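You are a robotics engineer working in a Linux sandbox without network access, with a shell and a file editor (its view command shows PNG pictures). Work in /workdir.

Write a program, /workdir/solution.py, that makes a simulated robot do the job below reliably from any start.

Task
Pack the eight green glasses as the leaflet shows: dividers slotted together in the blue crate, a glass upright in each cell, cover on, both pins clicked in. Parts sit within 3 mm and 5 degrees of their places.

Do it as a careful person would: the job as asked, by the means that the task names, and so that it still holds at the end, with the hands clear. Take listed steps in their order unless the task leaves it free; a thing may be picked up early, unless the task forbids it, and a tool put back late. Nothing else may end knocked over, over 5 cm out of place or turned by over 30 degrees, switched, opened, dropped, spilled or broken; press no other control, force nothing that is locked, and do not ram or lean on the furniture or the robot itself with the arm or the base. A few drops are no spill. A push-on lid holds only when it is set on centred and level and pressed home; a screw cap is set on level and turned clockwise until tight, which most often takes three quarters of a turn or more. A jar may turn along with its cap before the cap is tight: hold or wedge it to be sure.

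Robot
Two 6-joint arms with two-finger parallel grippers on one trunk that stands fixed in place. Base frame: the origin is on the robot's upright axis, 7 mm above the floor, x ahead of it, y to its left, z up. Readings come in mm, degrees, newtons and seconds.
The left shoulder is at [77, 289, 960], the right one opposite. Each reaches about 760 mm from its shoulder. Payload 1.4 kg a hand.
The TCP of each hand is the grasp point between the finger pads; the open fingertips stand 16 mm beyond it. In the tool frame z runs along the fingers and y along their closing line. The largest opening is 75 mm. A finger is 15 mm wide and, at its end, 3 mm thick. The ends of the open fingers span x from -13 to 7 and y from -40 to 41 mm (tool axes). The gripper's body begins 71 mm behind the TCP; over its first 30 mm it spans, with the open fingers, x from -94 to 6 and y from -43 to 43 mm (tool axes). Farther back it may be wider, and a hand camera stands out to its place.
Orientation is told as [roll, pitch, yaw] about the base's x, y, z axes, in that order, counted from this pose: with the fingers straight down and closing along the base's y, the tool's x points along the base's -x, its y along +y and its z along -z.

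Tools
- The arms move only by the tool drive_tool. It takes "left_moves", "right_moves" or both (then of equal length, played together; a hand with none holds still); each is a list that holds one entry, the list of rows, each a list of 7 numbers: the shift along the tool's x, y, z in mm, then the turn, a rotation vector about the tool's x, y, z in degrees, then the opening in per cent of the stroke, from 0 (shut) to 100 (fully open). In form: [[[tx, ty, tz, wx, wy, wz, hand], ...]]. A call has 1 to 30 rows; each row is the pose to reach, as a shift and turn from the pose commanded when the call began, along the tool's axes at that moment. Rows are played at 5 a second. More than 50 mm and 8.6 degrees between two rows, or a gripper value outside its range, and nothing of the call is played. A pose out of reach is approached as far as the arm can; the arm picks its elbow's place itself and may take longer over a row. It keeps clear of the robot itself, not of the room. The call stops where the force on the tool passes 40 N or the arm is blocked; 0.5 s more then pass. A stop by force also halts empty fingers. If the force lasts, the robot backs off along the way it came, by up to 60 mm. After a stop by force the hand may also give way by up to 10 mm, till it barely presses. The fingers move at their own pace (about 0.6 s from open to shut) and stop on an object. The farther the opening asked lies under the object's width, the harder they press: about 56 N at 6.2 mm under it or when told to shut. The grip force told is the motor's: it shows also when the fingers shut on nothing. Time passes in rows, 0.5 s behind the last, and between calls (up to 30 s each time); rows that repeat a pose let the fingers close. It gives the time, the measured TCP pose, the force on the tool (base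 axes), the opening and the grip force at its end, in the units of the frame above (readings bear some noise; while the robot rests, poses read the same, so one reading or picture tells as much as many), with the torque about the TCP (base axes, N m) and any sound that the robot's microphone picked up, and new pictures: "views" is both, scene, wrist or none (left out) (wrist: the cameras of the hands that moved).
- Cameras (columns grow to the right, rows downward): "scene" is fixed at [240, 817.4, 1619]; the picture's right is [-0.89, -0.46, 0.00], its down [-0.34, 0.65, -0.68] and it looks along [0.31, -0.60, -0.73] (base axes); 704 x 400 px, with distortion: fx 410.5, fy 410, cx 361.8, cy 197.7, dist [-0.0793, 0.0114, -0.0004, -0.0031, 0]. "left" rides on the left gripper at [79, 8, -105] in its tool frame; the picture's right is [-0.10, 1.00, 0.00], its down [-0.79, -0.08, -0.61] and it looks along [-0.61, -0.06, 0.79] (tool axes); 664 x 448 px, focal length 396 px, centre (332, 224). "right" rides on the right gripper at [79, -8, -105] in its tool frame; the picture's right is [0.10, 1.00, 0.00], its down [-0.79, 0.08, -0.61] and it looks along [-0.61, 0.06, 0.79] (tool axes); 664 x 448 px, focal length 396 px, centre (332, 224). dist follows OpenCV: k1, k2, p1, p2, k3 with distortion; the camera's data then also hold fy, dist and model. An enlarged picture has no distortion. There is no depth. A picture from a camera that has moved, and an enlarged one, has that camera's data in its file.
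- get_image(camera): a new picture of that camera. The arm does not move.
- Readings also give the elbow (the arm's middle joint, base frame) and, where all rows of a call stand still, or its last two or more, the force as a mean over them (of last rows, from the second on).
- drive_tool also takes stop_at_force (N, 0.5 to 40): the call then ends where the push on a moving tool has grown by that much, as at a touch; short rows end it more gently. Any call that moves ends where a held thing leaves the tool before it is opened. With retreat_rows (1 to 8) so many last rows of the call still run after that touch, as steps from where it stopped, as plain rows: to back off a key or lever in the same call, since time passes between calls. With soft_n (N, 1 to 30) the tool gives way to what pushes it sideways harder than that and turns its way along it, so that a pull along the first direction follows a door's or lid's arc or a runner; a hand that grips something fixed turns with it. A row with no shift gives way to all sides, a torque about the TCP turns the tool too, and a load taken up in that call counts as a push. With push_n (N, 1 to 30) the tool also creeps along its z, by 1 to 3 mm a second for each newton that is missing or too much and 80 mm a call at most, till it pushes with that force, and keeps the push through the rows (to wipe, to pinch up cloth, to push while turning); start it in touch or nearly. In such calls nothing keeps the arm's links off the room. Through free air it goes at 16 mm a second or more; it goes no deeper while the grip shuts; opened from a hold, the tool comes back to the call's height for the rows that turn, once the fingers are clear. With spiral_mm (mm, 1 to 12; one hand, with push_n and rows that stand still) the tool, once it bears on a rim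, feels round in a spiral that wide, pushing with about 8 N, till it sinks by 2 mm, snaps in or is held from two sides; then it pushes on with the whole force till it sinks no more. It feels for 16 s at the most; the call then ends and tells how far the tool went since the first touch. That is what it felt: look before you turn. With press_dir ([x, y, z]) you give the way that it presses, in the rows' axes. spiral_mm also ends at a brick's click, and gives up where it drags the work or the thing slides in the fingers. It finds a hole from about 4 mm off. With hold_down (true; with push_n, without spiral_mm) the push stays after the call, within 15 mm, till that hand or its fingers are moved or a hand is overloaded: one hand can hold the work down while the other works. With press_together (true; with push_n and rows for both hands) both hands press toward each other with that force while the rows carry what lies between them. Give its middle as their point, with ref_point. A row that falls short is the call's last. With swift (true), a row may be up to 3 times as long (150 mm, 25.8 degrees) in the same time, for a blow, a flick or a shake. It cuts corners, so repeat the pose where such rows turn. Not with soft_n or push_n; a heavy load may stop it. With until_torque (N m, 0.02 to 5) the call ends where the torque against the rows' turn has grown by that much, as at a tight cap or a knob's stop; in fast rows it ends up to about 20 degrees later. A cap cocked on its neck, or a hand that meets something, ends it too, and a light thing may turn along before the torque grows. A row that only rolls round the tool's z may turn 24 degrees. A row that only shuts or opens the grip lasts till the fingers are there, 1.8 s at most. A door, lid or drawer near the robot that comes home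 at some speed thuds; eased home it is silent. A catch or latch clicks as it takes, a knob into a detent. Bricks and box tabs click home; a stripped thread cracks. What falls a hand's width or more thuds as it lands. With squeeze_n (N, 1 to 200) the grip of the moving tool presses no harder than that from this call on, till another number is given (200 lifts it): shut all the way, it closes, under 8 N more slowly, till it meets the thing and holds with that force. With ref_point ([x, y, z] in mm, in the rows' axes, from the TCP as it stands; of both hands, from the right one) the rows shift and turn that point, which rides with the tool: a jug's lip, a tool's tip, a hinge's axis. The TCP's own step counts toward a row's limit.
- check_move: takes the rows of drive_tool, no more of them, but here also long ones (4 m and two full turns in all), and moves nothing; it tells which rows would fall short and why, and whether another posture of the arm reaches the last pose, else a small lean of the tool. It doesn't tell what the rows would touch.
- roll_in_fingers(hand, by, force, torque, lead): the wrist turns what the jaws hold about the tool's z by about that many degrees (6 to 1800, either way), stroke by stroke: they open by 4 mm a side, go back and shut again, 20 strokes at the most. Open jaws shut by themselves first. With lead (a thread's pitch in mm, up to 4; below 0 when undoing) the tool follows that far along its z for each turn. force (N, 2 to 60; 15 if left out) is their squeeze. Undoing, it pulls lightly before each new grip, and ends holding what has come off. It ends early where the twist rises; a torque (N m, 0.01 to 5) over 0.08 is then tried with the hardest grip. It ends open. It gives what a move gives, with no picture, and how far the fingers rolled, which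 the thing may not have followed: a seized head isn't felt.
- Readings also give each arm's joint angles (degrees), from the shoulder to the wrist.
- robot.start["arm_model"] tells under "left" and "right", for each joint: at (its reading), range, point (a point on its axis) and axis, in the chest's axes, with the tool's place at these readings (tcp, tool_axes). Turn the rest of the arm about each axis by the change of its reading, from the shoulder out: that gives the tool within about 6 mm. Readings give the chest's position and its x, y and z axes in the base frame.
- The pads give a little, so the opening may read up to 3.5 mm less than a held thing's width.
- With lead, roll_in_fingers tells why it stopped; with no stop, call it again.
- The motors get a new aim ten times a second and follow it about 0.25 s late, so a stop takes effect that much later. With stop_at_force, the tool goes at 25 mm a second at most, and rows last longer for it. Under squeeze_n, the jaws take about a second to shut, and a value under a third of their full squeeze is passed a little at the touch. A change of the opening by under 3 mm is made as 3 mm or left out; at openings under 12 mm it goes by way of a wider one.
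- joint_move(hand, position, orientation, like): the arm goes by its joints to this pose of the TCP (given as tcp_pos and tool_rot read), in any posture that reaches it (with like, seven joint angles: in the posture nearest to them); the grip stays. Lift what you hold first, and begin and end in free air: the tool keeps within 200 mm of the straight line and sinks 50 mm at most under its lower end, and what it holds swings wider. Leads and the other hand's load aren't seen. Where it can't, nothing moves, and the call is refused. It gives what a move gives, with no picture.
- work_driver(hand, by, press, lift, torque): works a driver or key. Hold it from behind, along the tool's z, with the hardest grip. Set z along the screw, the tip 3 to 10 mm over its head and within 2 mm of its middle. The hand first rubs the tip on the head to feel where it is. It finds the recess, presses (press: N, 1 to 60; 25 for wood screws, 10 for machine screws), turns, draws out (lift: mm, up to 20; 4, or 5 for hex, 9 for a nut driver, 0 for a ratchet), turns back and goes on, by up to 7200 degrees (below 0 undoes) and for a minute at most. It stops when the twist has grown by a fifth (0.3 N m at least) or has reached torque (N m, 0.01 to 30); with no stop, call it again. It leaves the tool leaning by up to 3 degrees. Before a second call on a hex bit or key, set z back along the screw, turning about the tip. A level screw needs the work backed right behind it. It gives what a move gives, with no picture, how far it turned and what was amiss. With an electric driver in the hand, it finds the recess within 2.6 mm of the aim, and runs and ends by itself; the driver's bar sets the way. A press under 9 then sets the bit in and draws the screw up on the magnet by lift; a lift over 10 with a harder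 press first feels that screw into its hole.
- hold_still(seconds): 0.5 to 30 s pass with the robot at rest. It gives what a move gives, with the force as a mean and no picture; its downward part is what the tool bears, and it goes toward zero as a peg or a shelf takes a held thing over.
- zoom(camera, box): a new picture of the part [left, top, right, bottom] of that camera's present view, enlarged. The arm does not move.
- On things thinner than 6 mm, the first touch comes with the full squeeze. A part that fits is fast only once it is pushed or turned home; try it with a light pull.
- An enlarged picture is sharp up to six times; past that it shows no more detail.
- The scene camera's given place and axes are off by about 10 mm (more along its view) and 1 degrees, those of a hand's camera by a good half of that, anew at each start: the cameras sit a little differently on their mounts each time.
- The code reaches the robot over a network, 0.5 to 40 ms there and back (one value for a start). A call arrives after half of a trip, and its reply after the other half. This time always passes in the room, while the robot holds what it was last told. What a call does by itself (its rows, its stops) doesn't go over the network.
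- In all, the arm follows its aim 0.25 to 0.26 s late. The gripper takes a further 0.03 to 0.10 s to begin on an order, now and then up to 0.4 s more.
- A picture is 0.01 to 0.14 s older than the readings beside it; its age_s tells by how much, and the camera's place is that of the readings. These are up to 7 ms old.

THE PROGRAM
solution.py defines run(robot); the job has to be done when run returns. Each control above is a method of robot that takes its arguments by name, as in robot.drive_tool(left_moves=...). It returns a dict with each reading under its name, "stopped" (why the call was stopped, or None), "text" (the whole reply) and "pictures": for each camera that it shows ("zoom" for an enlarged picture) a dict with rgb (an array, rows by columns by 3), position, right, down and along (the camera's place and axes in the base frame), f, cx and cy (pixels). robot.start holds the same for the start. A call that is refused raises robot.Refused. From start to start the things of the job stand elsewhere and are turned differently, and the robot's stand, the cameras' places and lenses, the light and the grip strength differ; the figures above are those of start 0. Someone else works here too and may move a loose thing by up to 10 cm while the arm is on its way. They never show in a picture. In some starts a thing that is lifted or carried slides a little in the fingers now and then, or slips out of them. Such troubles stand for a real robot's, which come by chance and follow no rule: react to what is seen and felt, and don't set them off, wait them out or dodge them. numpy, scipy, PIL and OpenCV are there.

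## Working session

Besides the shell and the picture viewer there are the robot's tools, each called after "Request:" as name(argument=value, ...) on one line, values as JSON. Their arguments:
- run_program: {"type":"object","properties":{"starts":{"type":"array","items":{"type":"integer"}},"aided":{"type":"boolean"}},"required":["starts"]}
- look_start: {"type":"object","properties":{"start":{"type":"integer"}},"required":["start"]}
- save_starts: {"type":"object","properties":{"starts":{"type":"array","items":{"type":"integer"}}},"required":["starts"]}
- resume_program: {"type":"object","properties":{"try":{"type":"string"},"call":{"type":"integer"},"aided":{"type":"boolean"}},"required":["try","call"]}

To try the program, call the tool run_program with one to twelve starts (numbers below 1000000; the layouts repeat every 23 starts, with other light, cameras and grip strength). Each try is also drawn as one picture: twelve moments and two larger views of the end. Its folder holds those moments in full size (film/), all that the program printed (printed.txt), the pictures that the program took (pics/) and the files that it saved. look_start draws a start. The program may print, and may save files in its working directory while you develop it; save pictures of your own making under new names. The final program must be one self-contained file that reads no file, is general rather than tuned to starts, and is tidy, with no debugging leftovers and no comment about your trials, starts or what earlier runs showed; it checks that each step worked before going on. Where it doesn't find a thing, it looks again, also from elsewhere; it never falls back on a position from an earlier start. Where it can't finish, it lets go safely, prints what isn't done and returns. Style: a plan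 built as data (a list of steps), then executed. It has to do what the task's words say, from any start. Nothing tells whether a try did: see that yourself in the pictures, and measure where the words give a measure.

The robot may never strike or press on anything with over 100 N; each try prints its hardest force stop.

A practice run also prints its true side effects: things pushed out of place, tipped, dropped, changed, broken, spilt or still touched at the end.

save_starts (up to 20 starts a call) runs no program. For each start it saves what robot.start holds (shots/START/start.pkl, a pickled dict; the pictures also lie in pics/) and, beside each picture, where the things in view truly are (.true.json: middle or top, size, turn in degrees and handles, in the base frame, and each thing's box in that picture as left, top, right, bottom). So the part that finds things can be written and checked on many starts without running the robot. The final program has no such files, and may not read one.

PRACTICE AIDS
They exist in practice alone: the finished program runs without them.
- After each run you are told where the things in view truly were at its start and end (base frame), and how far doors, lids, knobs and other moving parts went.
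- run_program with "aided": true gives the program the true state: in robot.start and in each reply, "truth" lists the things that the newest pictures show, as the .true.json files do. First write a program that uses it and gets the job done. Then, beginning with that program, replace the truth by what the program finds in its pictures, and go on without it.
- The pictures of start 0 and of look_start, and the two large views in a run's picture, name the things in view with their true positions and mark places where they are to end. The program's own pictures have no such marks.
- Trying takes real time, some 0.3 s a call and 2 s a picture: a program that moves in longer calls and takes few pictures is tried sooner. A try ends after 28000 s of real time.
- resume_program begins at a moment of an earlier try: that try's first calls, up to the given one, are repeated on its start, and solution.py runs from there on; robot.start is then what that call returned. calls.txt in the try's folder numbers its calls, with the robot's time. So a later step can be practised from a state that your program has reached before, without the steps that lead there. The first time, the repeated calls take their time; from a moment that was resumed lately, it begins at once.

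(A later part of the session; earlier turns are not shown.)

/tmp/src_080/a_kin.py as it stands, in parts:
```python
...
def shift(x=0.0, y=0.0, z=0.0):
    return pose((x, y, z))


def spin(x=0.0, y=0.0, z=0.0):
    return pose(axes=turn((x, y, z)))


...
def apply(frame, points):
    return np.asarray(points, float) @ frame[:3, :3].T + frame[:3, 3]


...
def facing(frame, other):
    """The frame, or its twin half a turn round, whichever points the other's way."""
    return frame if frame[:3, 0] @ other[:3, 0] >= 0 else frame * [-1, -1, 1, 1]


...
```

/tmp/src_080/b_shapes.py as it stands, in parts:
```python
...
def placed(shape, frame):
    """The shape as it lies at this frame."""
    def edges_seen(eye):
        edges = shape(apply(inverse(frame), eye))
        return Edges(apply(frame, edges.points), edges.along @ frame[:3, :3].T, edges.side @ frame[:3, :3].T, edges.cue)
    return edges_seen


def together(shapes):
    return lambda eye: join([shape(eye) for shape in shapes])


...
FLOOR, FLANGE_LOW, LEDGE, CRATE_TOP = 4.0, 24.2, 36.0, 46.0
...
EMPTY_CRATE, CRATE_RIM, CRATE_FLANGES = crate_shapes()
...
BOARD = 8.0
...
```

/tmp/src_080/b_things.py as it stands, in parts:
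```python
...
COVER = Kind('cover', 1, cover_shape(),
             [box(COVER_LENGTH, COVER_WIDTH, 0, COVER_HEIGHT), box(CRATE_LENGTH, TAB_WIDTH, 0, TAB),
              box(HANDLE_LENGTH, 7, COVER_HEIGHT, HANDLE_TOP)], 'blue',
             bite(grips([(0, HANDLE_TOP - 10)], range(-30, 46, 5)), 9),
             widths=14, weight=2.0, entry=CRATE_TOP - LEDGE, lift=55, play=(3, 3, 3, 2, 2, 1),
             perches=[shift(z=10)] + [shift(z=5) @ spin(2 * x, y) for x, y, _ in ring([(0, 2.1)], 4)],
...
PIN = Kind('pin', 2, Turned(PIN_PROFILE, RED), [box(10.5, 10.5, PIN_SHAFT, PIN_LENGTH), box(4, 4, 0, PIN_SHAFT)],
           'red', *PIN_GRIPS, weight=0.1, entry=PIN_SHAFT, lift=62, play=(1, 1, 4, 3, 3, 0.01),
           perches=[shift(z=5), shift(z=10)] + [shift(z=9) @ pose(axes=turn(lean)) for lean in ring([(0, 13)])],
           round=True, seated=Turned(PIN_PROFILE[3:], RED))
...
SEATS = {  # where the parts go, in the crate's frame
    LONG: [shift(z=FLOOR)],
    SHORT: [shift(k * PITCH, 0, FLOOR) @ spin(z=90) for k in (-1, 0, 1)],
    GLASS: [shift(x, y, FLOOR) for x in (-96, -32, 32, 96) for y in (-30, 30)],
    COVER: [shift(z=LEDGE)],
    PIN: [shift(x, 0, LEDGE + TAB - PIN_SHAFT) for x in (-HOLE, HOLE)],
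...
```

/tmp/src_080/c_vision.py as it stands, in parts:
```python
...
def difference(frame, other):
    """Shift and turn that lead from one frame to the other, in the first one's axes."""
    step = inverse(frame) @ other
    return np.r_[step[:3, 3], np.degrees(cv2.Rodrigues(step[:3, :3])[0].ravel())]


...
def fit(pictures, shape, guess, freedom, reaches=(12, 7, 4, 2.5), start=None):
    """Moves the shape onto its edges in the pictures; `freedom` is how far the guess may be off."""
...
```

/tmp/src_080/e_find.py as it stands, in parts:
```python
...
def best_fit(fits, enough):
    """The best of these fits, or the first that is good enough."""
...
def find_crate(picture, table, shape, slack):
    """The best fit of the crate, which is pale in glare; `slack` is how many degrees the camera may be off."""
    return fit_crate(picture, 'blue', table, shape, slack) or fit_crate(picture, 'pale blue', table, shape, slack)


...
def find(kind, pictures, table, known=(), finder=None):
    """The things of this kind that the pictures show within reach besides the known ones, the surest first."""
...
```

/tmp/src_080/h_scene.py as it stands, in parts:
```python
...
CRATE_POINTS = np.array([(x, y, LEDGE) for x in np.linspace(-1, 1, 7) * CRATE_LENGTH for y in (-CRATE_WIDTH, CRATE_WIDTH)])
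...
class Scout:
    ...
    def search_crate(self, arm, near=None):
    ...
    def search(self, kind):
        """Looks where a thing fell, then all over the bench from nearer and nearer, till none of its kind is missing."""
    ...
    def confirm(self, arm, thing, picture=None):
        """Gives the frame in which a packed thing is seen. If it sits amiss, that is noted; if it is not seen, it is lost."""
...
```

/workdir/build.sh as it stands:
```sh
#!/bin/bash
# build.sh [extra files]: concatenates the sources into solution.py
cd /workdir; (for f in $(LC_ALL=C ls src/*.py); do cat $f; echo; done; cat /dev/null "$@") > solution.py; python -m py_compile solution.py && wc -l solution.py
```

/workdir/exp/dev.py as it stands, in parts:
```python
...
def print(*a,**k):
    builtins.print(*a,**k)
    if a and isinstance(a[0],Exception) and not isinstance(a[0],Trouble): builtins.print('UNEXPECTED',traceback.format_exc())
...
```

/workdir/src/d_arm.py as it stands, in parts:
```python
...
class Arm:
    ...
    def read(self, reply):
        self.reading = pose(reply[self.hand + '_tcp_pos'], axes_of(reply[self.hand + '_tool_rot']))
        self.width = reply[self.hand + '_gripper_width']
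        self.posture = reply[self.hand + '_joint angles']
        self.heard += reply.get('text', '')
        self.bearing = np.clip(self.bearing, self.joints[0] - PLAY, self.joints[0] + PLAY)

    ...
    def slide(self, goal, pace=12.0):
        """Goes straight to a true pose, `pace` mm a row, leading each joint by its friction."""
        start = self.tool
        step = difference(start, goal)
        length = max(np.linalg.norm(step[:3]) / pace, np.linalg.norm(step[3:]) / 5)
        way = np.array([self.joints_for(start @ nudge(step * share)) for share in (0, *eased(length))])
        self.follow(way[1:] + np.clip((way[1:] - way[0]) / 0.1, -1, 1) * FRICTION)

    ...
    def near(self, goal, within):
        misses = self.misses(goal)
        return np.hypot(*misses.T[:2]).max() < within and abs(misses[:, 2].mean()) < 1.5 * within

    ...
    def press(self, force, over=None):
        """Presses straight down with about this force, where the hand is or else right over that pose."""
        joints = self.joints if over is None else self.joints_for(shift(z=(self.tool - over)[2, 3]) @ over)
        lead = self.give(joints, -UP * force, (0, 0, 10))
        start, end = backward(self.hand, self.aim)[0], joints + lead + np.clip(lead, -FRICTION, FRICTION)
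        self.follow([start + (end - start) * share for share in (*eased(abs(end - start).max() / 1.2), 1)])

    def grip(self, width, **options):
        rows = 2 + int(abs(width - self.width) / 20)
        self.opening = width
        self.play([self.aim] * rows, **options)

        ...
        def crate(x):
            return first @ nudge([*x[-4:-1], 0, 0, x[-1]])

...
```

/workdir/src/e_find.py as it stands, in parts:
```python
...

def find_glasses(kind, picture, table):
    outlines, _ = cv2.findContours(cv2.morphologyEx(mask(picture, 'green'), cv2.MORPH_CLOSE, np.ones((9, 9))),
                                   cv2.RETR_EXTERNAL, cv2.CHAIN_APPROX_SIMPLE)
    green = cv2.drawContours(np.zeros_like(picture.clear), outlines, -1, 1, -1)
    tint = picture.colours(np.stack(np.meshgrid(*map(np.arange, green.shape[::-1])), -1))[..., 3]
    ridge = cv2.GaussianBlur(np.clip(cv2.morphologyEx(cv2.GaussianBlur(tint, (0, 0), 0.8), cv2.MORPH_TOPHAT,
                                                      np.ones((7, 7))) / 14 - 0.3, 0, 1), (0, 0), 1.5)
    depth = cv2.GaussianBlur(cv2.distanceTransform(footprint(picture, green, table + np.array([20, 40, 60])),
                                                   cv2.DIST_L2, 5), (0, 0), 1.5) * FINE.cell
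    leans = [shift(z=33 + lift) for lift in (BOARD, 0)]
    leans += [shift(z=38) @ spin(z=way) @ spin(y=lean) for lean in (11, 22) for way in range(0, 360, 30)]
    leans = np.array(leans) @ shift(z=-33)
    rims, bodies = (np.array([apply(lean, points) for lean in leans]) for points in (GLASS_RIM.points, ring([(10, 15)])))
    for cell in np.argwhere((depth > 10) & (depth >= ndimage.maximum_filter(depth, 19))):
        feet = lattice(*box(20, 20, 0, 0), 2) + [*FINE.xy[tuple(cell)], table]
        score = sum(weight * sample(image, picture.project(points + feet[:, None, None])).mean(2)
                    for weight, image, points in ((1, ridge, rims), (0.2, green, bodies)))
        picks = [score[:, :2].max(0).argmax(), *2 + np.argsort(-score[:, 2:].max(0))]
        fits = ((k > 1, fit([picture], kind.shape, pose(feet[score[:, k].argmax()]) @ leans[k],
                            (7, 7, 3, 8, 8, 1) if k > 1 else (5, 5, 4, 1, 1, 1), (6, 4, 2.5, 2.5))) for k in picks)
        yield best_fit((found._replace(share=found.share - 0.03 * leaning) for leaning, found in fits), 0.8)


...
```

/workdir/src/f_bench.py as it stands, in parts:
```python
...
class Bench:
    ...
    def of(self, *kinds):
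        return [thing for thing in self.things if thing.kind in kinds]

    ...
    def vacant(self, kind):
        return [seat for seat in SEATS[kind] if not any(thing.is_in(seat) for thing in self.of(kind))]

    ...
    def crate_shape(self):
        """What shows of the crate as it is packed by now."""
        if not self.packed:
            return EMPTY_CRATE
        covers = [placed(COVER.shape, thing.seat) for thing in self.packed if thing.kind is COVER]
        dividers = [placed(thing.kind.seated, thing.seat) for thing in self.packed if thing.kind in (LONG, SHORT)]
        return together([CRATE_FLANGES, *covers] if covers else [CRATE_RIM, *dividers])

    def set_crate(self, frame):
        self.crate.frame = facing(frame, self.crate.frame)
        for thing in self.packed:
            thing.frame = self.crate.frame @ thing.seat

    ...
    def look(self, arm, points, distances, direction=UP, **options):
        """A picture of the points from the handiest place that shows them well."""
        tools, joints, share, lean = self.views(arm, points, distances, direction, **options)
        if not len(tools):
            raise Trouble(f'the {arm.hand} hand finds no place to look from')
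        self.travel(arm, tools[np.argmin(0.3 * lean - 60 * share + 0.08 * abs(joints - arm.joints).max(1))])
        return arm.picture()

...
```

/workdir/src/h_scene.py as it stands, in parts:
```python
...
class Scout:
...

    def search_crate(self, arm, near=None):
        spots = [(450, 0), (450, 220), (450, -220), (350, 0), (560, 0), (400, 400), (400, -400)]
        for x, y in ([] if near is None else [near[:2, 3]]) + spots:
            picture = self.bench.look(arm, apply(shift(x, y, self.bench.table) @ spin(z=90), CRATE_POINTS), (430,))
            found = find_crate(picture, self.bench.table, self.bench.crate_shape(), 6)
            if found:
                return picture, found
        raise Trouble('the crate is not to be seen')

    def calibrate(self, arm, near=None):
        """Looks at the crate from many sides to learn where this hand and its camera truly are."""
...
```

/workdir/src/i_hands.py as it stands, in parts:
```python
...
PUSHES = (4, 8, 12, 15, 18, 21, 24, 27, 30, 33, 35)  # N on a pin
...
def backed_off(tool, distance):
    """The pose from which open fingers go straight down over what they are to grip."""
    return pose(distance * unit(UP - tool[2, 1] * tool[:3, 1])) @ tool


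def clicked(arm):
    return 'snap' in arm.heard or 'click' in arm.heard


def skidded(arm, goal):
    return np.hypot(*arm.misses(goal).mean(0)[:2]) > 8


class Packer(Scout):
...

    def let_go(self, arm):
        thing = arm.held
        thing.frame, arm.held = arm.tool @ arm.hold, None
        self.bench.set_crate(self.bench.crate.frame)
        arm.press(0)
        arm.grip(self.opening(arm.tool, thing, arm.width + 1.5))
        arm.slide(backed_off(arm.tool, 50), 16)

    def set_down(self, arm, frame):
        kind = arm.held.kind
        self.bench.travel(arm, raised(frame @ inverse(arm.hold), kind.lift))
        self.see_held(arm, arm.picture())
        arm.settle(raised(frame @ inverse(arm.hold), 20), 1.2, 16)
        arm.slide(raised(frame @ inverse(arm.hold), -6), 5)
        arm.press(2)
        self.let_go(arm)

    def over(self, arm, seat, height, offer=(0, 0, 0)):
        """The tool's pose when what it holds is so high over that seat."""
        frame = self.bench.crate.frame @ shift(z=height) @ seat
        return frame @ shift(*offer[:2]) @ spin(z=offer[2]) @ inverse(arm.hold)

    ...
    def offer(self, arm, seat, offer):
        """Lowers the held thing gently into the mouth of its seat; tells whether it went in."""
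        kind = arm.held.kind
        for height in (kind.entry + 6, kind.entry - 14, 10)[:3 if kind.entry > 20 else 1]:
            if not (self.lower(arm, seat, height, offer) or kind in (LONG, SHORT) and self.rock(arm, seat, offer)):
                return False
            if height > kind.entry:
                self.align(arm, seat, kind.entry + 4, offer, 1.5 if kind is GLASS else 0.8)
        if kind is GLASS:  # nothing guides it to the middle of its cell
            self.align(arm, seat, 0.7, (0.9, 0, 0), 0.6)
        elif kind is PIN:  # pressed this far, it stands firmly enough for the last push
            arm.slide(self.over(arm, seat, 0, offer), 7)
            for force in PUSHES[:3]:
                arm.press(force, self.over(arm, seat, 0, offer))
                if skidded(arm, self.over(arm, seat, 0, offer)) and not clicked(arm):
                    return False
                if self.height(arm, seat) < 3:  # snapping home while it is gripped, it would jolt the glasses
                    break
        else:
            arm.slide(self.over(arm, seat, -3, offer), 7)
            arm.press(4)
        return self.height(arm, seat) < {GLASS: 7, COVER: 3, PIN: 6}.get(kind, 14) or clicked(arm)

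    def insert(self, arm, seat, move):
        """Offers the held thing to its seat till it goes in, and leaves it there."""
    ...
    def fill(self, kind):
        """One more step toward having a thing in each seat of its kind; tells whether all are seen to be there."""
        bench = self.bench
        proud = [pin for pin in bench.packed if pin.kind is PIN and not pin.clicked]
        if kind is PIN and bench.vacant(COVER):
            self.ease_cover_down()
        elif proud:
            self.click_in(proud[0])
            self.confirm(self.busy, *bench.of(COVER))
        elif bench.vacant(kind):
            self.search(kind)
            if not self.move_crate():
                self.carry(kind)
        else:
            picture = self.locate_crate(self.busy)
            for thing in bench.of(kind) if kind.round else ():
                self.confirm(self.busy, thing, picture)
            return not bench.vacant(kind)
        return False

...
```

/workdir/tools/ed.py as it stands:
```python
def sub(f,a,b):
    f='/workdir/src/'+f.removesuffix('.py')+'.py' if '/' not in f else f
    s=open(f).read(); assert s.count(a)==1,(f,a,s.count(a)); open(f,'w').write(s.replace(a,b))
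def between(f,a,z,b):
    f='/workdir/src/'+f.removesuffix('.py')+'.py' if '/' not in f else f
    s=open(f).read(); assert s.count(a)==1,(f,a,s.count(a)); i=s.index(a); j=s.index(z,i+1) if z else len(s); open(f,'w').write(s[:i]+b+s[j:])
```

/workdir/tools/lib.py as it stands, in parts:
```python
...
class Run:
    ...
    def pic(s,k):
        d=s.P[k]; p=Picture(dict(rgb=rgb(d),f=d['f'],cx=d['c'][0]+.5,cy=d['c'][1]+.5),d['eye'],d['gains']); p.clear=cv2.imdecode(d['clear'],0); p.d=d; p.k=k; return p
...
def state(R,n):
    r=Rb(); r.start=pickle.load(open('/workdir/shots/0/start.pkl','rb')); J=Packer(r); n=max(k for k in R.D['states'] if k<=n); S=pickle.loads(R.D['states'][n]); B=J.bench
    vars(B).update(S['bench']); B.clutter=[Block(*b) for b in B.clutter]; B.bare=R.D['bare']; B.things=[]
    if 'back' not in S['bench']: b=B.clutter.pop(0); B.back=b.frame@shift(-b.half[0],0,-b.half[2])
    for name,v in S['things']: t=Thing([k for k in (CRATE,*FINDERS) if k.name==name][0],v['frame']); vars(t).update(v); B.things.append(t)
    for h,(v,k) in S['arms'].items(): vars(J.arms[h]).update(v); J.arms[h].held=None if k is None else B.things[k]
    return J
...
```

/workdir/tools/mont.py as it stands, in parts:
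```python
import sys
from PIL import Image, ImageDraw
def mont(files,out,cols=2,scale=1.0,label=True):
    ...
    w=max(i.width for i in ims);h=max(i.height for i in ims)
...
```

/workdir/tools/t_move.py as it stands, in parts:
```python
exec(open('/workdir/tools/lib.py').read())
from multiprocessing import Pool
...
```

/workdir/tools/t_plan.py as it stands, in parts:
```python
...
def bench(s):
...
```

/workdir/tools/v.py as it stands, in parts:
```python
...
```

```bash
cd /workdir && cat > /tmp/e.py <<'EOF'
import sys; sys.path.insert(0,'/workdir/tools')
from ed import *
between('i_hands','''            for force in PUSHES[:3]:''','''        else:
            arm.slide(self.over(arm, seat, -3, offer), 7)''','''            arm.press(10, self.over(arm, seat, 0, offer))
            if skidded(arm, self.over(arm, seat, 0, offer)):
                return clicked(arm)
''')
between('i_hands','''    def let_go(self, arm):''','''        arm.slide(backed_off(arm.tool, 50), 16)''','''    def let_go(self, arm, at_once=False):
        """Eases off, opens the fingers after that or at once, and draws them away."""
        thing = arm.held
        thing.frame, arm.held = arm.tool @ arm.hold, None
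        self.bench.set_crate(self.bench.crate.frame)
        opening = self.opening(arm.tool, thing, arm.width + 1.5)
        arm.opening = opening if at_once else 0
        arm.press(0)
        arm.grip(opening)
''')
sub('i_hands','''        self.let_go(arm)
        thing.seat, thing.clicked''','''        self.let_go(arm, thing.kind is PIN)  # gripped in its hole, a pin passes any jerk on to the glasses
        thing.seat, thing.clicked''')
EOF
python3 /tmp/e.py; awk -F'[[ ]' '$2>=1098 && $2<=1130' runs/102_start226/out.txt | cut -c1-150;  awk -F'[[ ]' '$2>=748 && $2<=795' runs/100_start218/out.txt | cut -c1-150; sed -n 619,640p runs/100_start215/calls.txt | tr '\n' ';'
```

```text
[1106 1268s p209] press -> 8 [ 415.3 -131.8  799.7] [-1.6, -0.3, 10.4]
[1119 1281s p210]   fit see_crate 0.40 66 [ 0.8 -8.9  3.   0.2 -0.1 -0.6]
[1119 1281s p210] LOCATE_CRATE right
[1121 1284s p211]   fit see_crate 0.67 226 [-1.8 -7.6  0.5 -0.3 -0.1 -2.8]
[751 1022s p217]   fit see_crate 0.77 95 [ 0.3  0.1  0.7  0.6 -0.7  0. ]
[751 1022s p217]   fit seat_seen 1.00 63 [ 0.   0.1  2.9 -1.1  0.2 -0. ]
[751 1022s p217] insert -> TRUE [array([-0.8,  0.9,  6. ,  3. ])]
[751 1022s p217] CLICK_IN call 751 cpu 62
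[753 1025s p218]   fit see_crate 0.66 109 [-0.1  0.2 -0.3 -0.8  0.1 -0.1]
[753 1025s p218]   fit seat_seen 0.98 65 [-0.1 -1.2  4.3 -2.   0.3  0. ]
[756 1028s p219]   fit see_crate 0.65 93 [ 0.3  0.2 -0.1  0.1 -0.   0. ]
[759 1030s p220]   fit see_crate 0.66 91 [-0.1 -0.5 -0.4  0.  -0.  -0.4]
[762 1034s p220] press -> 8 [393.3 210.2 825.1] [-0.4, 1.0, 7.3]
[763 1035s p220] press -> 12 [393.3 210.2 823.7] [0.4, 0.0, 11.5]
[764 1037s p220] TEXT drive_tool None heard: snap
[764 1037s p220] press -> 15 [393.8 210.1 819.5] [1.4, 0.4, 14.4]
[766 1040s p220] click_in -> left lean 0 True [-0.8  0.9  6.   3. ]
[768 1042s p221]   fit see_crate 0.75 241 [-0.1 -1.3  1.2 -0.6  0.3  0.4]
[768 1042s p221]   fit seat_seen 0.85 228 [-0.1 -0.2  0.1 -0.3  0.2  0.1]
[768 1042s p221]   fit seat_seen 0.98 55 [ 0.5  1.5 -0.2 -0.1 -0.1  0.2]
[768 1042s p221] LOCATE_CRATE left
[770 1043s p222]   fit see_crate 0.67 214 [-0.3  1.5 -1.1  0.2  0.3  0.1]
[787 1070s p230] LOCATE_CRATE left
[789 1073s p231]   fit see_crate 0.89 291 [-0.9  0.7 -0.5  0.5 -0.  -0.1]
[789 1073s p231] locate_crate -> [421.6  59.8 738.9] -78.58959803072872
[789 1073s p231]   fit seat_seen 0.65 44 [ 0.3  0.7  2.3  0.4  0.1 -0. ]
[789 1073s p231]   fit seat_seen 0.65 44 [-0.  -0.3  0.   0.2 -1.  -0. ]
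[792 1081s p231] cpu 67
619 867.6 s get_image;620 869.2 s drive_tool;621 870.5 s drive_tool;622 872.4 s drive_tool;623 872.4 s get_image;624 873.2 s drive_tool;625 873.2 s get_image;626 874.2 s drive_tool;627 875.7 s drive_tool;628 877.7 s drive_tool;629 879.6 s drive_tool;630 881.9 s drive_tool;631 883.2 s drive_tool;632 885.0 s drive_tool;633 886.9 s drive_tool;634 886.9 s get_image;635 891.6 s drive_tool;636 896.5 s drive_tool;637 896.5 s get_image;638 898.2 s drive_tool;639 899.5 s drive_tool;640 899.5 s get_image;
```

```bash
cd /workdir && cat > /tmp/t.py <<'EOF'
import sys; sys.path.insert(0,'/workdir/tools')
from lib import *
from multiprocessing import Pool
import re
shape=together([CRATE_FLANGES,placed(COVER.shape,SEATS[COVER][0])])
def f(d):
    R=Run(d); L=open(d+'/out.txt').read().split('\n'); k0=max(k for k,p in enumerate(R.P) if p['held']=='cover'); out=[]
    J=state(R,10**6)
    for i,l in enumerate(L):
        if 'LOCATE_CRATE' in l:
            k=int(re.search(r'p(\d+)\]',l)[1])+1
            if k>k0:
                fr=[x[3] for x in R.D['fits'] if x[0]==k][0]; t=time.time(); g=find_crate(R.pic(k),J.bench.table,shape,6)
                out.append('%d:%s/%s'%(k,L[i+1].split('see_crate')[-1].split()[0],'%.2f,%.0f'%(g.share,np.linalg.norm(difference(facing(fr,g.frame),g.frame)[:3])) if g else '-'))
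    return d[5:],out
for r in Pool(8).map(f,sorted(glob.glob('runs/100*')+glob.glob('runs/102*'))): print(r[0],*r[1])
EOF
python3 /tmp/t.py; python3 tools/v.py -c 2 runs/100_start218:222,223 runs/102_start226:211,212
```

```text
100_start210 172:1.00/- 210:0.96/-
100_start211 190:0.98/- 225:0.95/-
100_start212 191:0.97/- 283:0.98/-
100_start213 195:0.98/- 231:0.98/-
100_start214 203:0.99/- 240:0.93/-
100_start215 177:0.99/- 213:0.85/-
100_start216 179:0.99/- 216:0.98/-
100_start217 168:1.00/- 198:0.81/-
100_start218 193:0.98/- 222:0.67/- 231:0.89/-
100_start219 205:0.98/- 238:0.93/-
100_start220 196:0.99/- 229:0.93/-
100_start221 226:0.98/- 267:0.98/-
102_start128 199:0.97/- 232:0.83/-
102_start152 170:0.93/- 204:0.97/-
102_start160 199:0.99/- 233:0.92/-
102_start162 187:0.96/- 220:0.89/-
102_start172 217:1.00/- 254:0.96/-
102_start215 255:0.99/- 294:0.87/-
102_start222 214:0.97/- 250:0.93/-
102_start223 193:0.97/- 225:1.00/-
102_start224 178:0.93/- 209:1.00/-
102_start225 205:0.98/- 236:0.92/-
102_start226 180:0.98/- 211:0.67/- 224:0.99/-
102_start227 181:0.98/- 211:0.96/-
```

View /workdir/view/a.png

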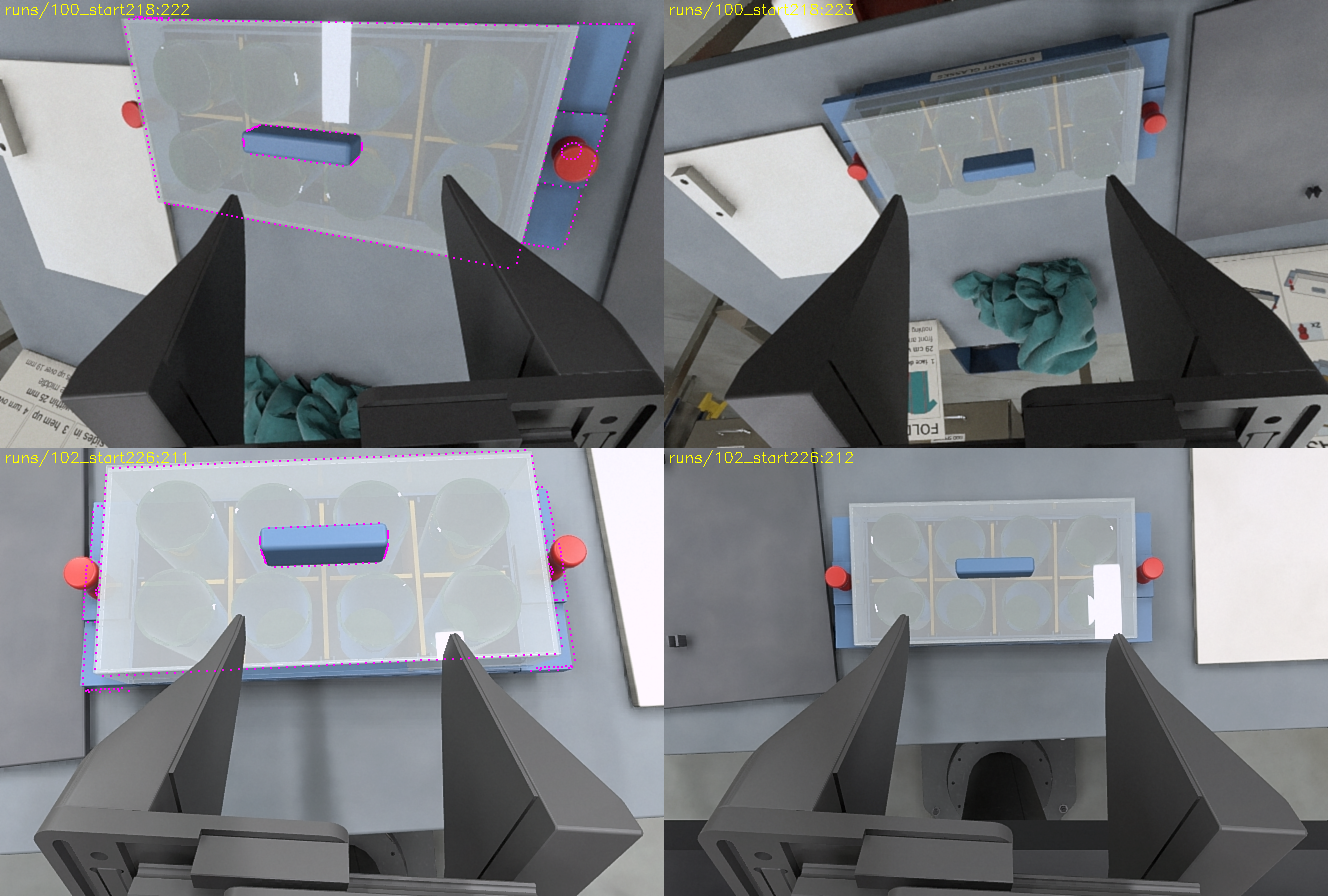

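```bash
cd /workdir && cat > /tmp/e.py <<'EOF'
import sys; sys.path.insert(0,'/workdir/tools')
from ed import *
sub('e_find','''def find_glasses(kind, picture, table):''','''def find_covered_crate(picture, table, shape):
    """The cover veils the crate's colour, so the crate is found by the cover."""
    return best_fit((fit([picture], shape, cover.frame @ shift(z=-LEDGE), (4, 4, 4, 1, 1, 1))
                     for cover in find(COVER, [picture], table + LEDGE - BOARD)), 0.8)


def find_glasses(kind, picture, table):''')
between('h_scene','''    def search_crate(self, arm, near=None):''','''            if found:
                return picture, found''','''    def search_crate(self, arm, near=None):
        bench, shape = self.bench, self.bench.crate_shape()
        spots = [(450, 0), (450, 220), (450, -220), (350, 0), (560, 0), (400, 400), (400, -400)]
        for x, y in ([] if near is None else [near[:2, 3]]) + spots:
            picture = bench.look(arm, apply(shift(x, y, bench.table) @ spin(z=90), CRATE_POINTS), (430,))
            if any(thing.kind is COVER for thing in bench.packed):
                found = find_covered_crate(picture, bench.table, shape)
            else:
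                found = find_crate(picture, bench.table, shape, 6)
''')
EOF
python3 /tmp/e.py; sed -i 's/find_crate(R.pic(k),J.bench.table,shape,6)/find_covered_crate(R.pic(k),J.bench.table,shape)/' /tmp/t.py; cat >> /tmp/t.py <<'EOF'
for d,ks in (('runs/100_start218',range(223,231)),('runs/102_start226',range(212,220))):
    R=Run(d); J=state(R,10**6)
    print([(g:=find_covered_crate(R.pic(k),J.bench.table,shape)) and (round(g.share,2),g.frame[:3,3].round().tolist()) for k in ks])
EOF
python3 /tmp/t.py; cat src/c_vision.py | sed -n 95,177p
```

```text
100_start210 172:1.00/1.00,0 210:0.96/0.96,0
100_start211 190:0.98/0.98,0 225:0.95/0.95,0
100_start212 191:0.97/0.97,0 283:0.98/0.98,0
100_start213 195:0.98/0.98,0 231:0.98/0.98,0
100_start214 203:0.99/0.99,0 240:0.93/0.93,0
100_start215 177:0.99/0.99,0 213:0.85/0.85,0
100_start216 179:0.99/0.99,0 216:0.98/0.98,0
100_start217 168:1.00/1.00,0 198:0.81/0.81,0
100_start218 193:0.98/0.98,0 222:0.67/0.70,0 231:0.89/0.89,0
100_start219 205:0.98/0.98,0 238:0.93/0.93,0
100_start220 196:0.99/0.99,0 229:0.93/0.93,0
100_start221 226:0.98/0.98,0 267:0.98/0.98,0
102_start128 199:0.97/0.97,0 232:0.83/0.83,0
102_start152 170:0.93/0.93,0 204:0.97/0.97,0
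102_start160 199:0.99/0.99,0 233:0.92/0.92,0
102_start162 187:0.96/0.96,0 220:0.89/0.88,0
102_start172 217:1.00/1.00,0 254:0.96/0.96,0
102_start215 255:0.99/0.99,0 294:0.87/0.88,0
102_start222 214:0.97/0.97,0 250:0.93/0.94,0
102_start223 193:0.97/0.97,0 225:1.00/1.00,0
102_start224 178:0.93/0.93,0 209:1.00/1.00,0
102_start225 205:0.98/0.97,0 236:0.92/0.92,0
102_start226 180:0.98/0.98,0 211:0.67/0.86,1 224:0.99/0.99,0
102_start227 181:0.98/0.98,0 211:0.96/0.95,0
[(0.9, [424.0, 60.0, 739.0]), (0.87, [423.0, 60.0, 739.0]), (0.77, [423.0, 59.0, 739.0]), (0.95, [423.0, 58.0, 738.0]), (0.97, [423.0, 58.0, 738.0]), (0.85, [423.0, 59.0, 739.0]), (0.89, [425.0, 59.0, 737.0]), None]
[(0.86, [409.0, 28.0, 746.0]), (0.86, [409.0, 28.0, 746.0]), (0.9, [408.0, 29.0, 746.0]), (0.84, [408.0, 27.0, 746.0]), (0.89, [409.0, 29.0, 746.0]), (0.96, [409.0, 28.0, 745.0]), None, None]
    normal = along[:, ::-1] * [-1, 1]
    normal[((picture.project(apply(frame, edges.points + 0.1 * edges.side)) - pixels) * normal).sum(1) < 0] *= -1
    rim = int(np.clip(3.6 * picture.focal / np.linalg.norm(apply(frame, edges.points[0]) - picture.eye[:3, 3]), 4, 14))
    offsets = np.arange(-round(2 * reach) - rim, round(2 * reach) + rim + 1) / 2
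    spots = pixels[:, None] + normal[:, None] * offsets[:, None]
    profile = sum(picture.colours(spots + k * along[:, None]) for k in (-1.2, 0, 1.2)) / 3

    level = profile[..., :3].mean((1, 2), keepdims=True) + 1
    profile[..., :3] = (profile[..., :3] / level) ** 2.2 * level / 2.2  # blur is even only in linear light

    def moved(by):
        return profile[:, rim + by:profile.shape[1] - rim + by]

    step = moved(2) - moved(-2)
    strength = np.einsum('nmc,nc->nm', step, CUE_WEIGHTS[edges.cue])
    strength[edges.cue == ANY] = np.linalg.norm(step[edges.cue == ANY, :, :3], axis=2)
    if RIM in edges.cue:
        core = np.mean([moved(k) for k in range(-(rim // 3), rim // 3 + 1)], 0)
        strength[edges.cue == RIM] = (core - (moved(rim) + moved(-rim)) / 2)[edges.cue == RIM, :, 3]
    offsets = offsets[rim:-rim]
    middle = strength[:, 1:-1]
    peaks = (middle >= strength[:, :-2]) & (middle > strength[:, 2:]) & (middle > 7)
    outside = moved(-4)[:, 1:-1]  # a silhouette hardly has the thing's own colour there
    peaks &= (edges.cue != RED)[:, None] | (outside[..., 0] < 3 * outside[..., 1])
    merit = np.sqrt(np.where(peaks, middle, 0)) * np.exp(-0.5 * (offsets[1:-1] / reach) ** 2)
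    merit /= 1 + (edges.cue == YELLOW)[:, None] * (np.maximum(outside @ CUE_WEIGHTS[YELLOW], 0) / 15) ** 2
    found = np.flatnonzero(peaks.any(1))
    best = merit[found].argmax(1) + 1
    before, top, after = (strength[found, best + k] for k in (-1, 0, 1))
    offset = offsets[best] + 0.25 * (before - after) / (before - 2 * top + after)
    return (edges.points[found], pixels[found] + normal[found] * offset[:, None], normal[found],
            edges.cue[found], len(pixels))


def nudge(change):
    return pose(change[:3], turn(change[3:]))


def difference(frame, other):
    """Shift and turn that lead from one frame to the other, in the first one's axes."""
    step = inverse(frame) @ other
    return np.r_[step[:3, 3], np.degrees(cv2.Rodrigues(step[:3, :3])[0].ravel())]


def misfit(picture, frame, points, pixels, normal):
    """How far the edges lie from where they were found, and how that changes with the frame."""
    local = inverse(picture.eye) @ frame
    seen = apply(local, points)
    scale = picture.focal / seen[:, 2:]
    error = ((pixels - seen[:, :2] * scale - picture.centre) * normal).sum(1)
    slope = np.c_[normal, -(normal * seen[:, :2]).sum(1) / seen[:, 2]] * scale @ local[:3, :3]
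    return error, np.c_[slope, np.radians(np.cross(points, slope))]


def fit(pictures, shape, guess, freedom, reaches=(12, 7, 4, 2.5), start=None):
    """Moves the shape onto its edges in the pictures; `freedom` is how far the guess may be off."""
    frame = guess if start is None else start
    prior = np.diag(1 / np.square([*freedom, 0.25]))  # the last unknown is how far edges bleed, in pixels
    for reach in reaches:
        found = [(p, seek_edges(p, shape, frame, reach)) for p in pictures]
        found = [(p, edges) for p, edges in found if edges]
        if not found:
            return Fit(guess, 0.0, 0, np.linalg.inv(prior)[:6, :6])
        signed, bleed = np.concatenate([edges[3] != ANY for _, edges in found]), 0.0
        for _ in range(4):
            error, slope = map(np.concatenate, zip(*(misfit(p, frame, *edges[:3]) for p, edges in found)))
            slope, left = np.c_[slope, signed], error - bleed * signed
            weighted = slope.T / (1 + (3 * left / reach) ** 2) ** 2 * (2.5 / reach) ** 2
            spread = np.linalg.inv(weighted @ slope + prior)
            *change, bleed = spread @ (weighted @ error - prior @ np.r_[difference(guess, frame), 0])
            frame = frame @ nudge(change)
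    count = int((abs(left) < 0.4 * reach).sum())
    return Fit(frame, count / sum(edges[4] for _, edges in found), count, spread[:6, :6])


def refit(picture, shape, guess, slack, freedom, jumps=(), margin=0.06):
    """Fits a shape whose edges may be `slack` mm from the guess; a jump away from it has to gain by the margin."""
    reach = max(slack * picture.scale(guess[:3, 3]), 4)
    reaches = np.geomspace(reach, 2.5, 2 + int(2 * math.log(reach / 2.5)))
    first = fit([picture], shape, guess, freedom, reaches)
    others = [fit([picture], shape, guess @ jump, freedom, reaches) for jump in jumps if first.share < 0.97 - margin]
    better = [other for other in others if other.share > first.share + margin and other.count > first.count]
    return max(better, key=lambda found: found.share, default=first)
```

```bash
cd /workdir && tail -32 runs/102_start160/out.txt | cut -c1-130 | head -14; echo; grep -n "cover" runs/102_start172/out.txt | head -4 | cut -c1-120; awk '/TAKE left cover/{f=1} /CARRY pin/{f=0} f' runs/102_start172/out.txt | grep -v "fit see" | cut -c1-130; echo; grep -v "fit see_held" runs/102_start225/out.txt | awk '/lean 49/{f=1} /CARRY cover/{f=0} f' | cut -c1-130 | head -50
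```

```text
[1204 1421s p224] CLICK_IN call 1204 cpu 44
[1206 1425s p225]   fit see_crate 0.83 124 [-0.7 -2.  -0.  -0.6  0.1 -0.1]
[1206 1425s p225]   fit seat_seen 0.98 82 [-0.4  0.1  2.9 -4.2 -0.2 -0. ]
[1209 1428s p226]   fit see_crate 0.82 112 [-0.   0.1 -0.3 -0.1  0.2 -0.1]
[1211 1429s p227]   fit see_crate 0.81 110 [-0.  -0.3  0.  -0.1  0.1 -0.1]
[1214 1433s p227] press -> 8 [492.6 -84.6 827.3] [2.1, 1.2, 9.7]
[1215 1435s p227] press -> 12 [493.1 -84.6 826.5] [-0.3, -1.1, 12.2]
[1216 1436s p227] press -> 15 [493.2 -84.9 825.7] [0.1, -0.1, 14.8]
[1217 1438s p227] press -> 18 [493.9 -84.6 824.7] [0.9, -0.9, 18.2]
[1218 1439s p227] TEXT drive_tool None heard: snap
[1218 1439s p227] press -> 21 [490.  -85.7 820.8] [-1.7, -0.6, 20.4]
[1220 1443s p227] click_in -> right lean 10 True [-0.2 -2.   5.   3. ]
[1222 1445s p228]   fit see_crate 0.91 282 [-2.2  1.7  5.1  0.5 -0.5 -0.2]
[1222 1445s p228]   fit seat_seen 0.93 249 [ 0.1 -0.1  0.1 -0.1 -0.  -0. ]

3:[90 157s p40] CRATE_MOVE call 90 cpu 15 [('long ', 1), ('short', 3), ('cover', 1), ('glass', 8), ('pin', 2), ('pin h',
20:[113 211s p46] CRATE_MOVE call 113 cpu 28 [('long ', 1), ('short', 3), ('cover', 1), ('glass', 8), ('pin', 2), ('pin 
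47:[147 253s p56] CRATE_MOVE call 147 cpu 29 [('long ', 1), ('short', 3), ('cover', 1), ('glass', 8), ('pin', 2), ('pin 
72:[180 292s p66] CRATE_MOVE call 180 cpu 30 [('long ', 1), ('short', 3), ('cover', 1), ('glass', 8), ('pin', 2), ('pin 
[653 862s p190] TAKE left cover [462.9 351.  775.6] tilt 0 lean 5 cost 0.5 grip 7
[664 874s p193] take -> width 13.6 lag [ 0.1 -0.6  1.  -0.6 -0.4  0.2]
[666 876s p194] see_held -> width 13.6 true-est [ 1.6  0.4 -1.1] yaw -0.4 tilt 0/0.2
[668 880s p195] see_held -> width 13.6 true-est [ 0.3 -0.6 -0.7] yaw -0.7 tilt 1/1.0
[675 887s p196] see_held -> width 13.6 true-est [-0.1 -0.2 -0.5] yaw -0.2 tilt 1/0.6
[681 892s p197] see_held -> width 13.6 true-est [-0.3 -0.3 -0.8] yaw -0.1 tilt 1/0.6
[683 895s p197] offer -> False (0, 0, 0) 4.8
[686 897s p198] see_held -> width 13.6 true-est [-0.3  0.  -0.7] yaw 0.1 tilt 1/0.5
[692 903s p199] see_held -> width 13.6 true-est [ 0.2 -0.3  0.1] yaw -0.1 tilt 1/0.8
[700 909s p200] see_held -> width 13.6 true-est [ 0.2 -0.6  0. ] yaw -0.2 tilt 1/0.6
[706 914s p201] see_held -> width 13.6 true-est [ 0.4 -0.3  0.4] yaw -0.1 tilt 1/0.5
[708 917s p201] offer -> False (0, 0, 0) 9.0
[711 919s p202] see_held -> width 13.6 true-est [ 0.2 -0.1  0.2] yaw -0.1 tilt 0/0.5
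[717 926s p203] see_held -> width 13.6 true-est [ 0.5 -0.4 -0.2] yaw -0.0 tilt 1/0.7
[725 931s p204] see_held -> width 13.6 true-est [-0.5 -0.7 -0.7] yaw -0.1 tilt 1/0.5
[727 934s p204] offer -> False [0. 0. 0.] 7.9
[730 937s p205] see_held -> width 13.6 true-est [ 0.  -0.1 -0.7] yaw -0.1 tilt 1/0.5
[736 942s p206] see_held -> width 13.6 true-est [ 0.1 -0.7 -0.1] yaw -0.1 tilt 1/0.6
[738 945s p206] offer -> False [-2.5 -0.  -0. ] 7.4
[741 947s p207] see_held -> width 13.6 true-est [ 0.4  0.1 -0.8] yaw -0.0 tilt 1/0.8
[749 954s p208] see_held -> width 13.6 true-est [-0.2 -0.4  0.1] yaw -0.3 tilt 1/0.5
[751 957s p208] offer -> False [2.5 0.  0. ] 9.5
[754 960s p209] see_held -> width 13.6 true-est [-0.3 -0.2 -0.4] yaw -0.2 tilt 0/0.2
[760 966s p210] see_held -> width 13.6 true-est [0.4 0.2 0.2] yaw -0.0 tilt 1/0.8
[768 973s p211] see_held -> width 13.6 true-est [-0.2 -0.5 -0.2] yaw -0.5 tilt 1/0.5
[774 977s p212] see_held -> width 13.6 true-est [ 0.1 -0.4 -0.6] yaw -0.1 tilt 1/0.6
[776 980s p212] offer -> False [0 0 0] 9.8
[779 983s p213] see_held -> width 13.6 true-est [ 0.5 -0.3  0.1] yaw -0.2 tilt 0/0.2
[786 989s p214] see_held -> width 13.6 true-est [ 0.7  0.  -0.7] yaw -0.4 tilt 1/0.4
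[793 994s p215] see_held -> width 13.6 true-est [-0.1 -0.1 -0.5] yaw 0.2 tilt 1/0.5
[795 997s p215] offer -> True [ 0 -2  0] -0.4
[800 1005s p216]   fit seat_seen 1.00 269 [ 0.   0.   0.1  0.  -0.1 -0. ]
[800 1005s p216]   fit seat_seen 1.00 40 [-0.6 -0.3  0.4  0.1  0.  -0.1]
[800 1005s p216] insert -> TRUE [array([1.1, 0.9, 0. , 0. ])]
[800 1005s p216] LOCATE_CRATE left
[802 1007s p217] locate_crate -> [438.5  58.6 735.2] -84.2333822919334

[523 754s p160] TAKE right glass [ 695.7 -227.3  776.3] tilt 16 lean 49 cost 8.0 grip 24
[525 761s p161]   fit see_thing 0.80 141 [ 0.4  0.3 -1.6  0.4 -3.5 -0. ]
[529 766s p162]   fit see_thing 0.80 117 [-0.  -2.4  1.2 -0.2  0.9 -0. ]
[533 769s p163]   fit see_thing 0.80 119 [-0.7  1.4 -1.  -0.2  1.  -0. ]
[535 770s p164]   fit see_thing 0.81 135 [ 0.6  1.   1.3 -0.3  0.4 -0. ]
[537 770s p165]   fit see_thing 0.84 137 [-0.2 -0.1 -1.6  0.2 -0.2  0. ]
[539 774s p165] take -> width 46.1 lag [-0.1 -0.1 -0.4  0.2 -0.1 -0. ]
[541 776s p166] see_held -> width 46.1 true-est [ 0.2  2.9 -3.1] yaw 34.2 tilt 16/16.2
[543 781s p167] see_held -> width 46.1 true-est [-0.4 -1.3  1.5] yaw 33.1 tilt 2/1.5
[543 781s p167]   fit see_crate 0.00 0 [0. 0. 0. 0. 0. 0.]
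[543 781s p167] LOCATE_CRATE right
[545 785s p168]   fit see_crate 0.94 135 [-1.3  0.  -1.3 -0.5  0.1  0.1]
[545 785s p168] locate_crate -> [453.3 140.6 735.8] -78.21099601273902
[547 789s p169] see_held -> width 46.1 true-est [ 0.1  0.7 -0.2] yaw 33.1 tilt 1/1.4
[547 789s p169]   fit see_crate 0.00 0 [0. 0. 0. 0. 0. 0.]
[547 789s p169] LOCATE_CRATE right
[549 793s p170]   fit see_crate 0.94 136 [-0.7 -0.4  0.6  0.1  0.   0. ]
[549 793s p170] locate_crate -> [452.8 141.2 736.4] -78.18565561570998
[555 802s p171] see_held -> width 46.1 true-est [-1.2 -0.6  1.4] yaw 32.9 tilt 1/1.0
[555 802s p171]   fit see_crate 0.80 20 [ 3.6 -1.8 -0.7 -0.  -0.1  0.1]
[559 804s p172] see_held -> width 46.1 true-est [ 1.8 -2.4 -0.3] yaw 33.0 tilt 0/0.6
[559 804s p172]   fit see_crate 0.55 37 [-1.8  3.8  0.8  0.   0.1 -0. ]
[565 810s p173] see_held -> width 46.1 true-est [0.5 1.6 0.9] yaw 33.9 tilt 1/1.0
[565 810s p173]   fit see_crate 0.63 32 [ 0.2 -0.5 -0.1  0.   0.   0. ]
[567 813s p173] offer -> False (0, 0, 0) 38.0
[570 815s p174] see_held -> width 46.1 true-est [0.7 1.2 0.5] yaw 34.0 tilt 1/1.0
[570 815s p174]   fit see_crate 0.00 0 [0. 0. 0. 0. 0. 0.]
[570 815s p174] LOCATE_CRATE right
[572 819s p175]   fit see_crate 0.94 133 [-1.8 -0.9  0.4  0.   0.  -0.1]
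[572 819s p175] locate_crate -> [453.5 141.1 736.7] -78.21547925932448
[574 823s p176] see_held -> width 46.1 true-est [0.1 0.1 0.4] yaw 33.1 tilt 1/1.5
[574 823s p176]   fit see_crate 0.00 0 [0. 0. 0. 0. 0. 0.]
[574 823s p176] LOCATE_CRATE right
[576 827s p177]   fit see_crate 0.96 140 [-0.4 -0.6  0.6  0.1 -0.   0.1]
[576 827s p177] locate_crate -> [452.8 141.4 737.3] -78.12568174844358
[582 836s p178] see_held -> width 46.1 true-est [-1.2 -0.5  1.3] yaw 34.1 tilt 1/1.0
[582 836s p178]   fit see_crate 0.76 22 [ 3.8 -1.4 -0.  -0.   0.  -0.1]
[585 838s p179] see_held -> width 46.1 true-est [ 2.1 -2.   2. ] yaw 33.9 tilt 0/0.5
[585 838s p179]   fit see_crate 0.58 36 [-0.8 -0.6 -0.5 -0.   0.   0.1]
[587 841s p179] offer -> False (0, 0, 0) 36.8
[590 844s p180] see_held -> width 46.1 true-est [ 2.  -2.2  1.1] yaw 34.0 tilt 1/0.9
[590 844s p180]   fit see_crate 0.00 0 [0. 0. 0. 0. 0. 0.]
[590 844s p180] LOCATE_CRATE right
[592 848s p181]   fit see_crate 0.95 138 [-2.2  2.6 -0.4 -0.1 -0.1 -0.1]
[592 848s p181] locate_crate -> [453.6 140.6 736.4] -78.23792123368925
[594 852s p182] see_held -> width 46.1 true-est [ 0.6  0.9 -0.2] yaw 33.1 tilt 1/1.3
[594 852s p182]   fit see_crate 0.00 0 [0. 0. 0. 0. 0. 0.]
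[594 852s p182] LOCATE_CRATE right
[596 856s p183]   fit see_crate 0.94 136 [-0.6 -0.2  0.5  0.   0.   0. ]
[596 856s p183] locate_crate -> [453.3 141.2 736.9] -78.21294982967113
```

```bash
cd /workdir && cat > /tmp/e.py <<'EOF'
import sys; sys.path.insert(0,'/workdir/tools')
from ed import *
sub('i_hands','''            self.confirm(self.busy, *bench.of(COVER))
''','''            if bench.vacant(PIN):  # pinned at one end only, the cover may spring up at the other
                self.confirm(self.busy, *bench.of(COVER))
''')
EOF
python3 /tmp/e.py; ./build.sh exp/dev.py
```

```text
2548 solution.py
```

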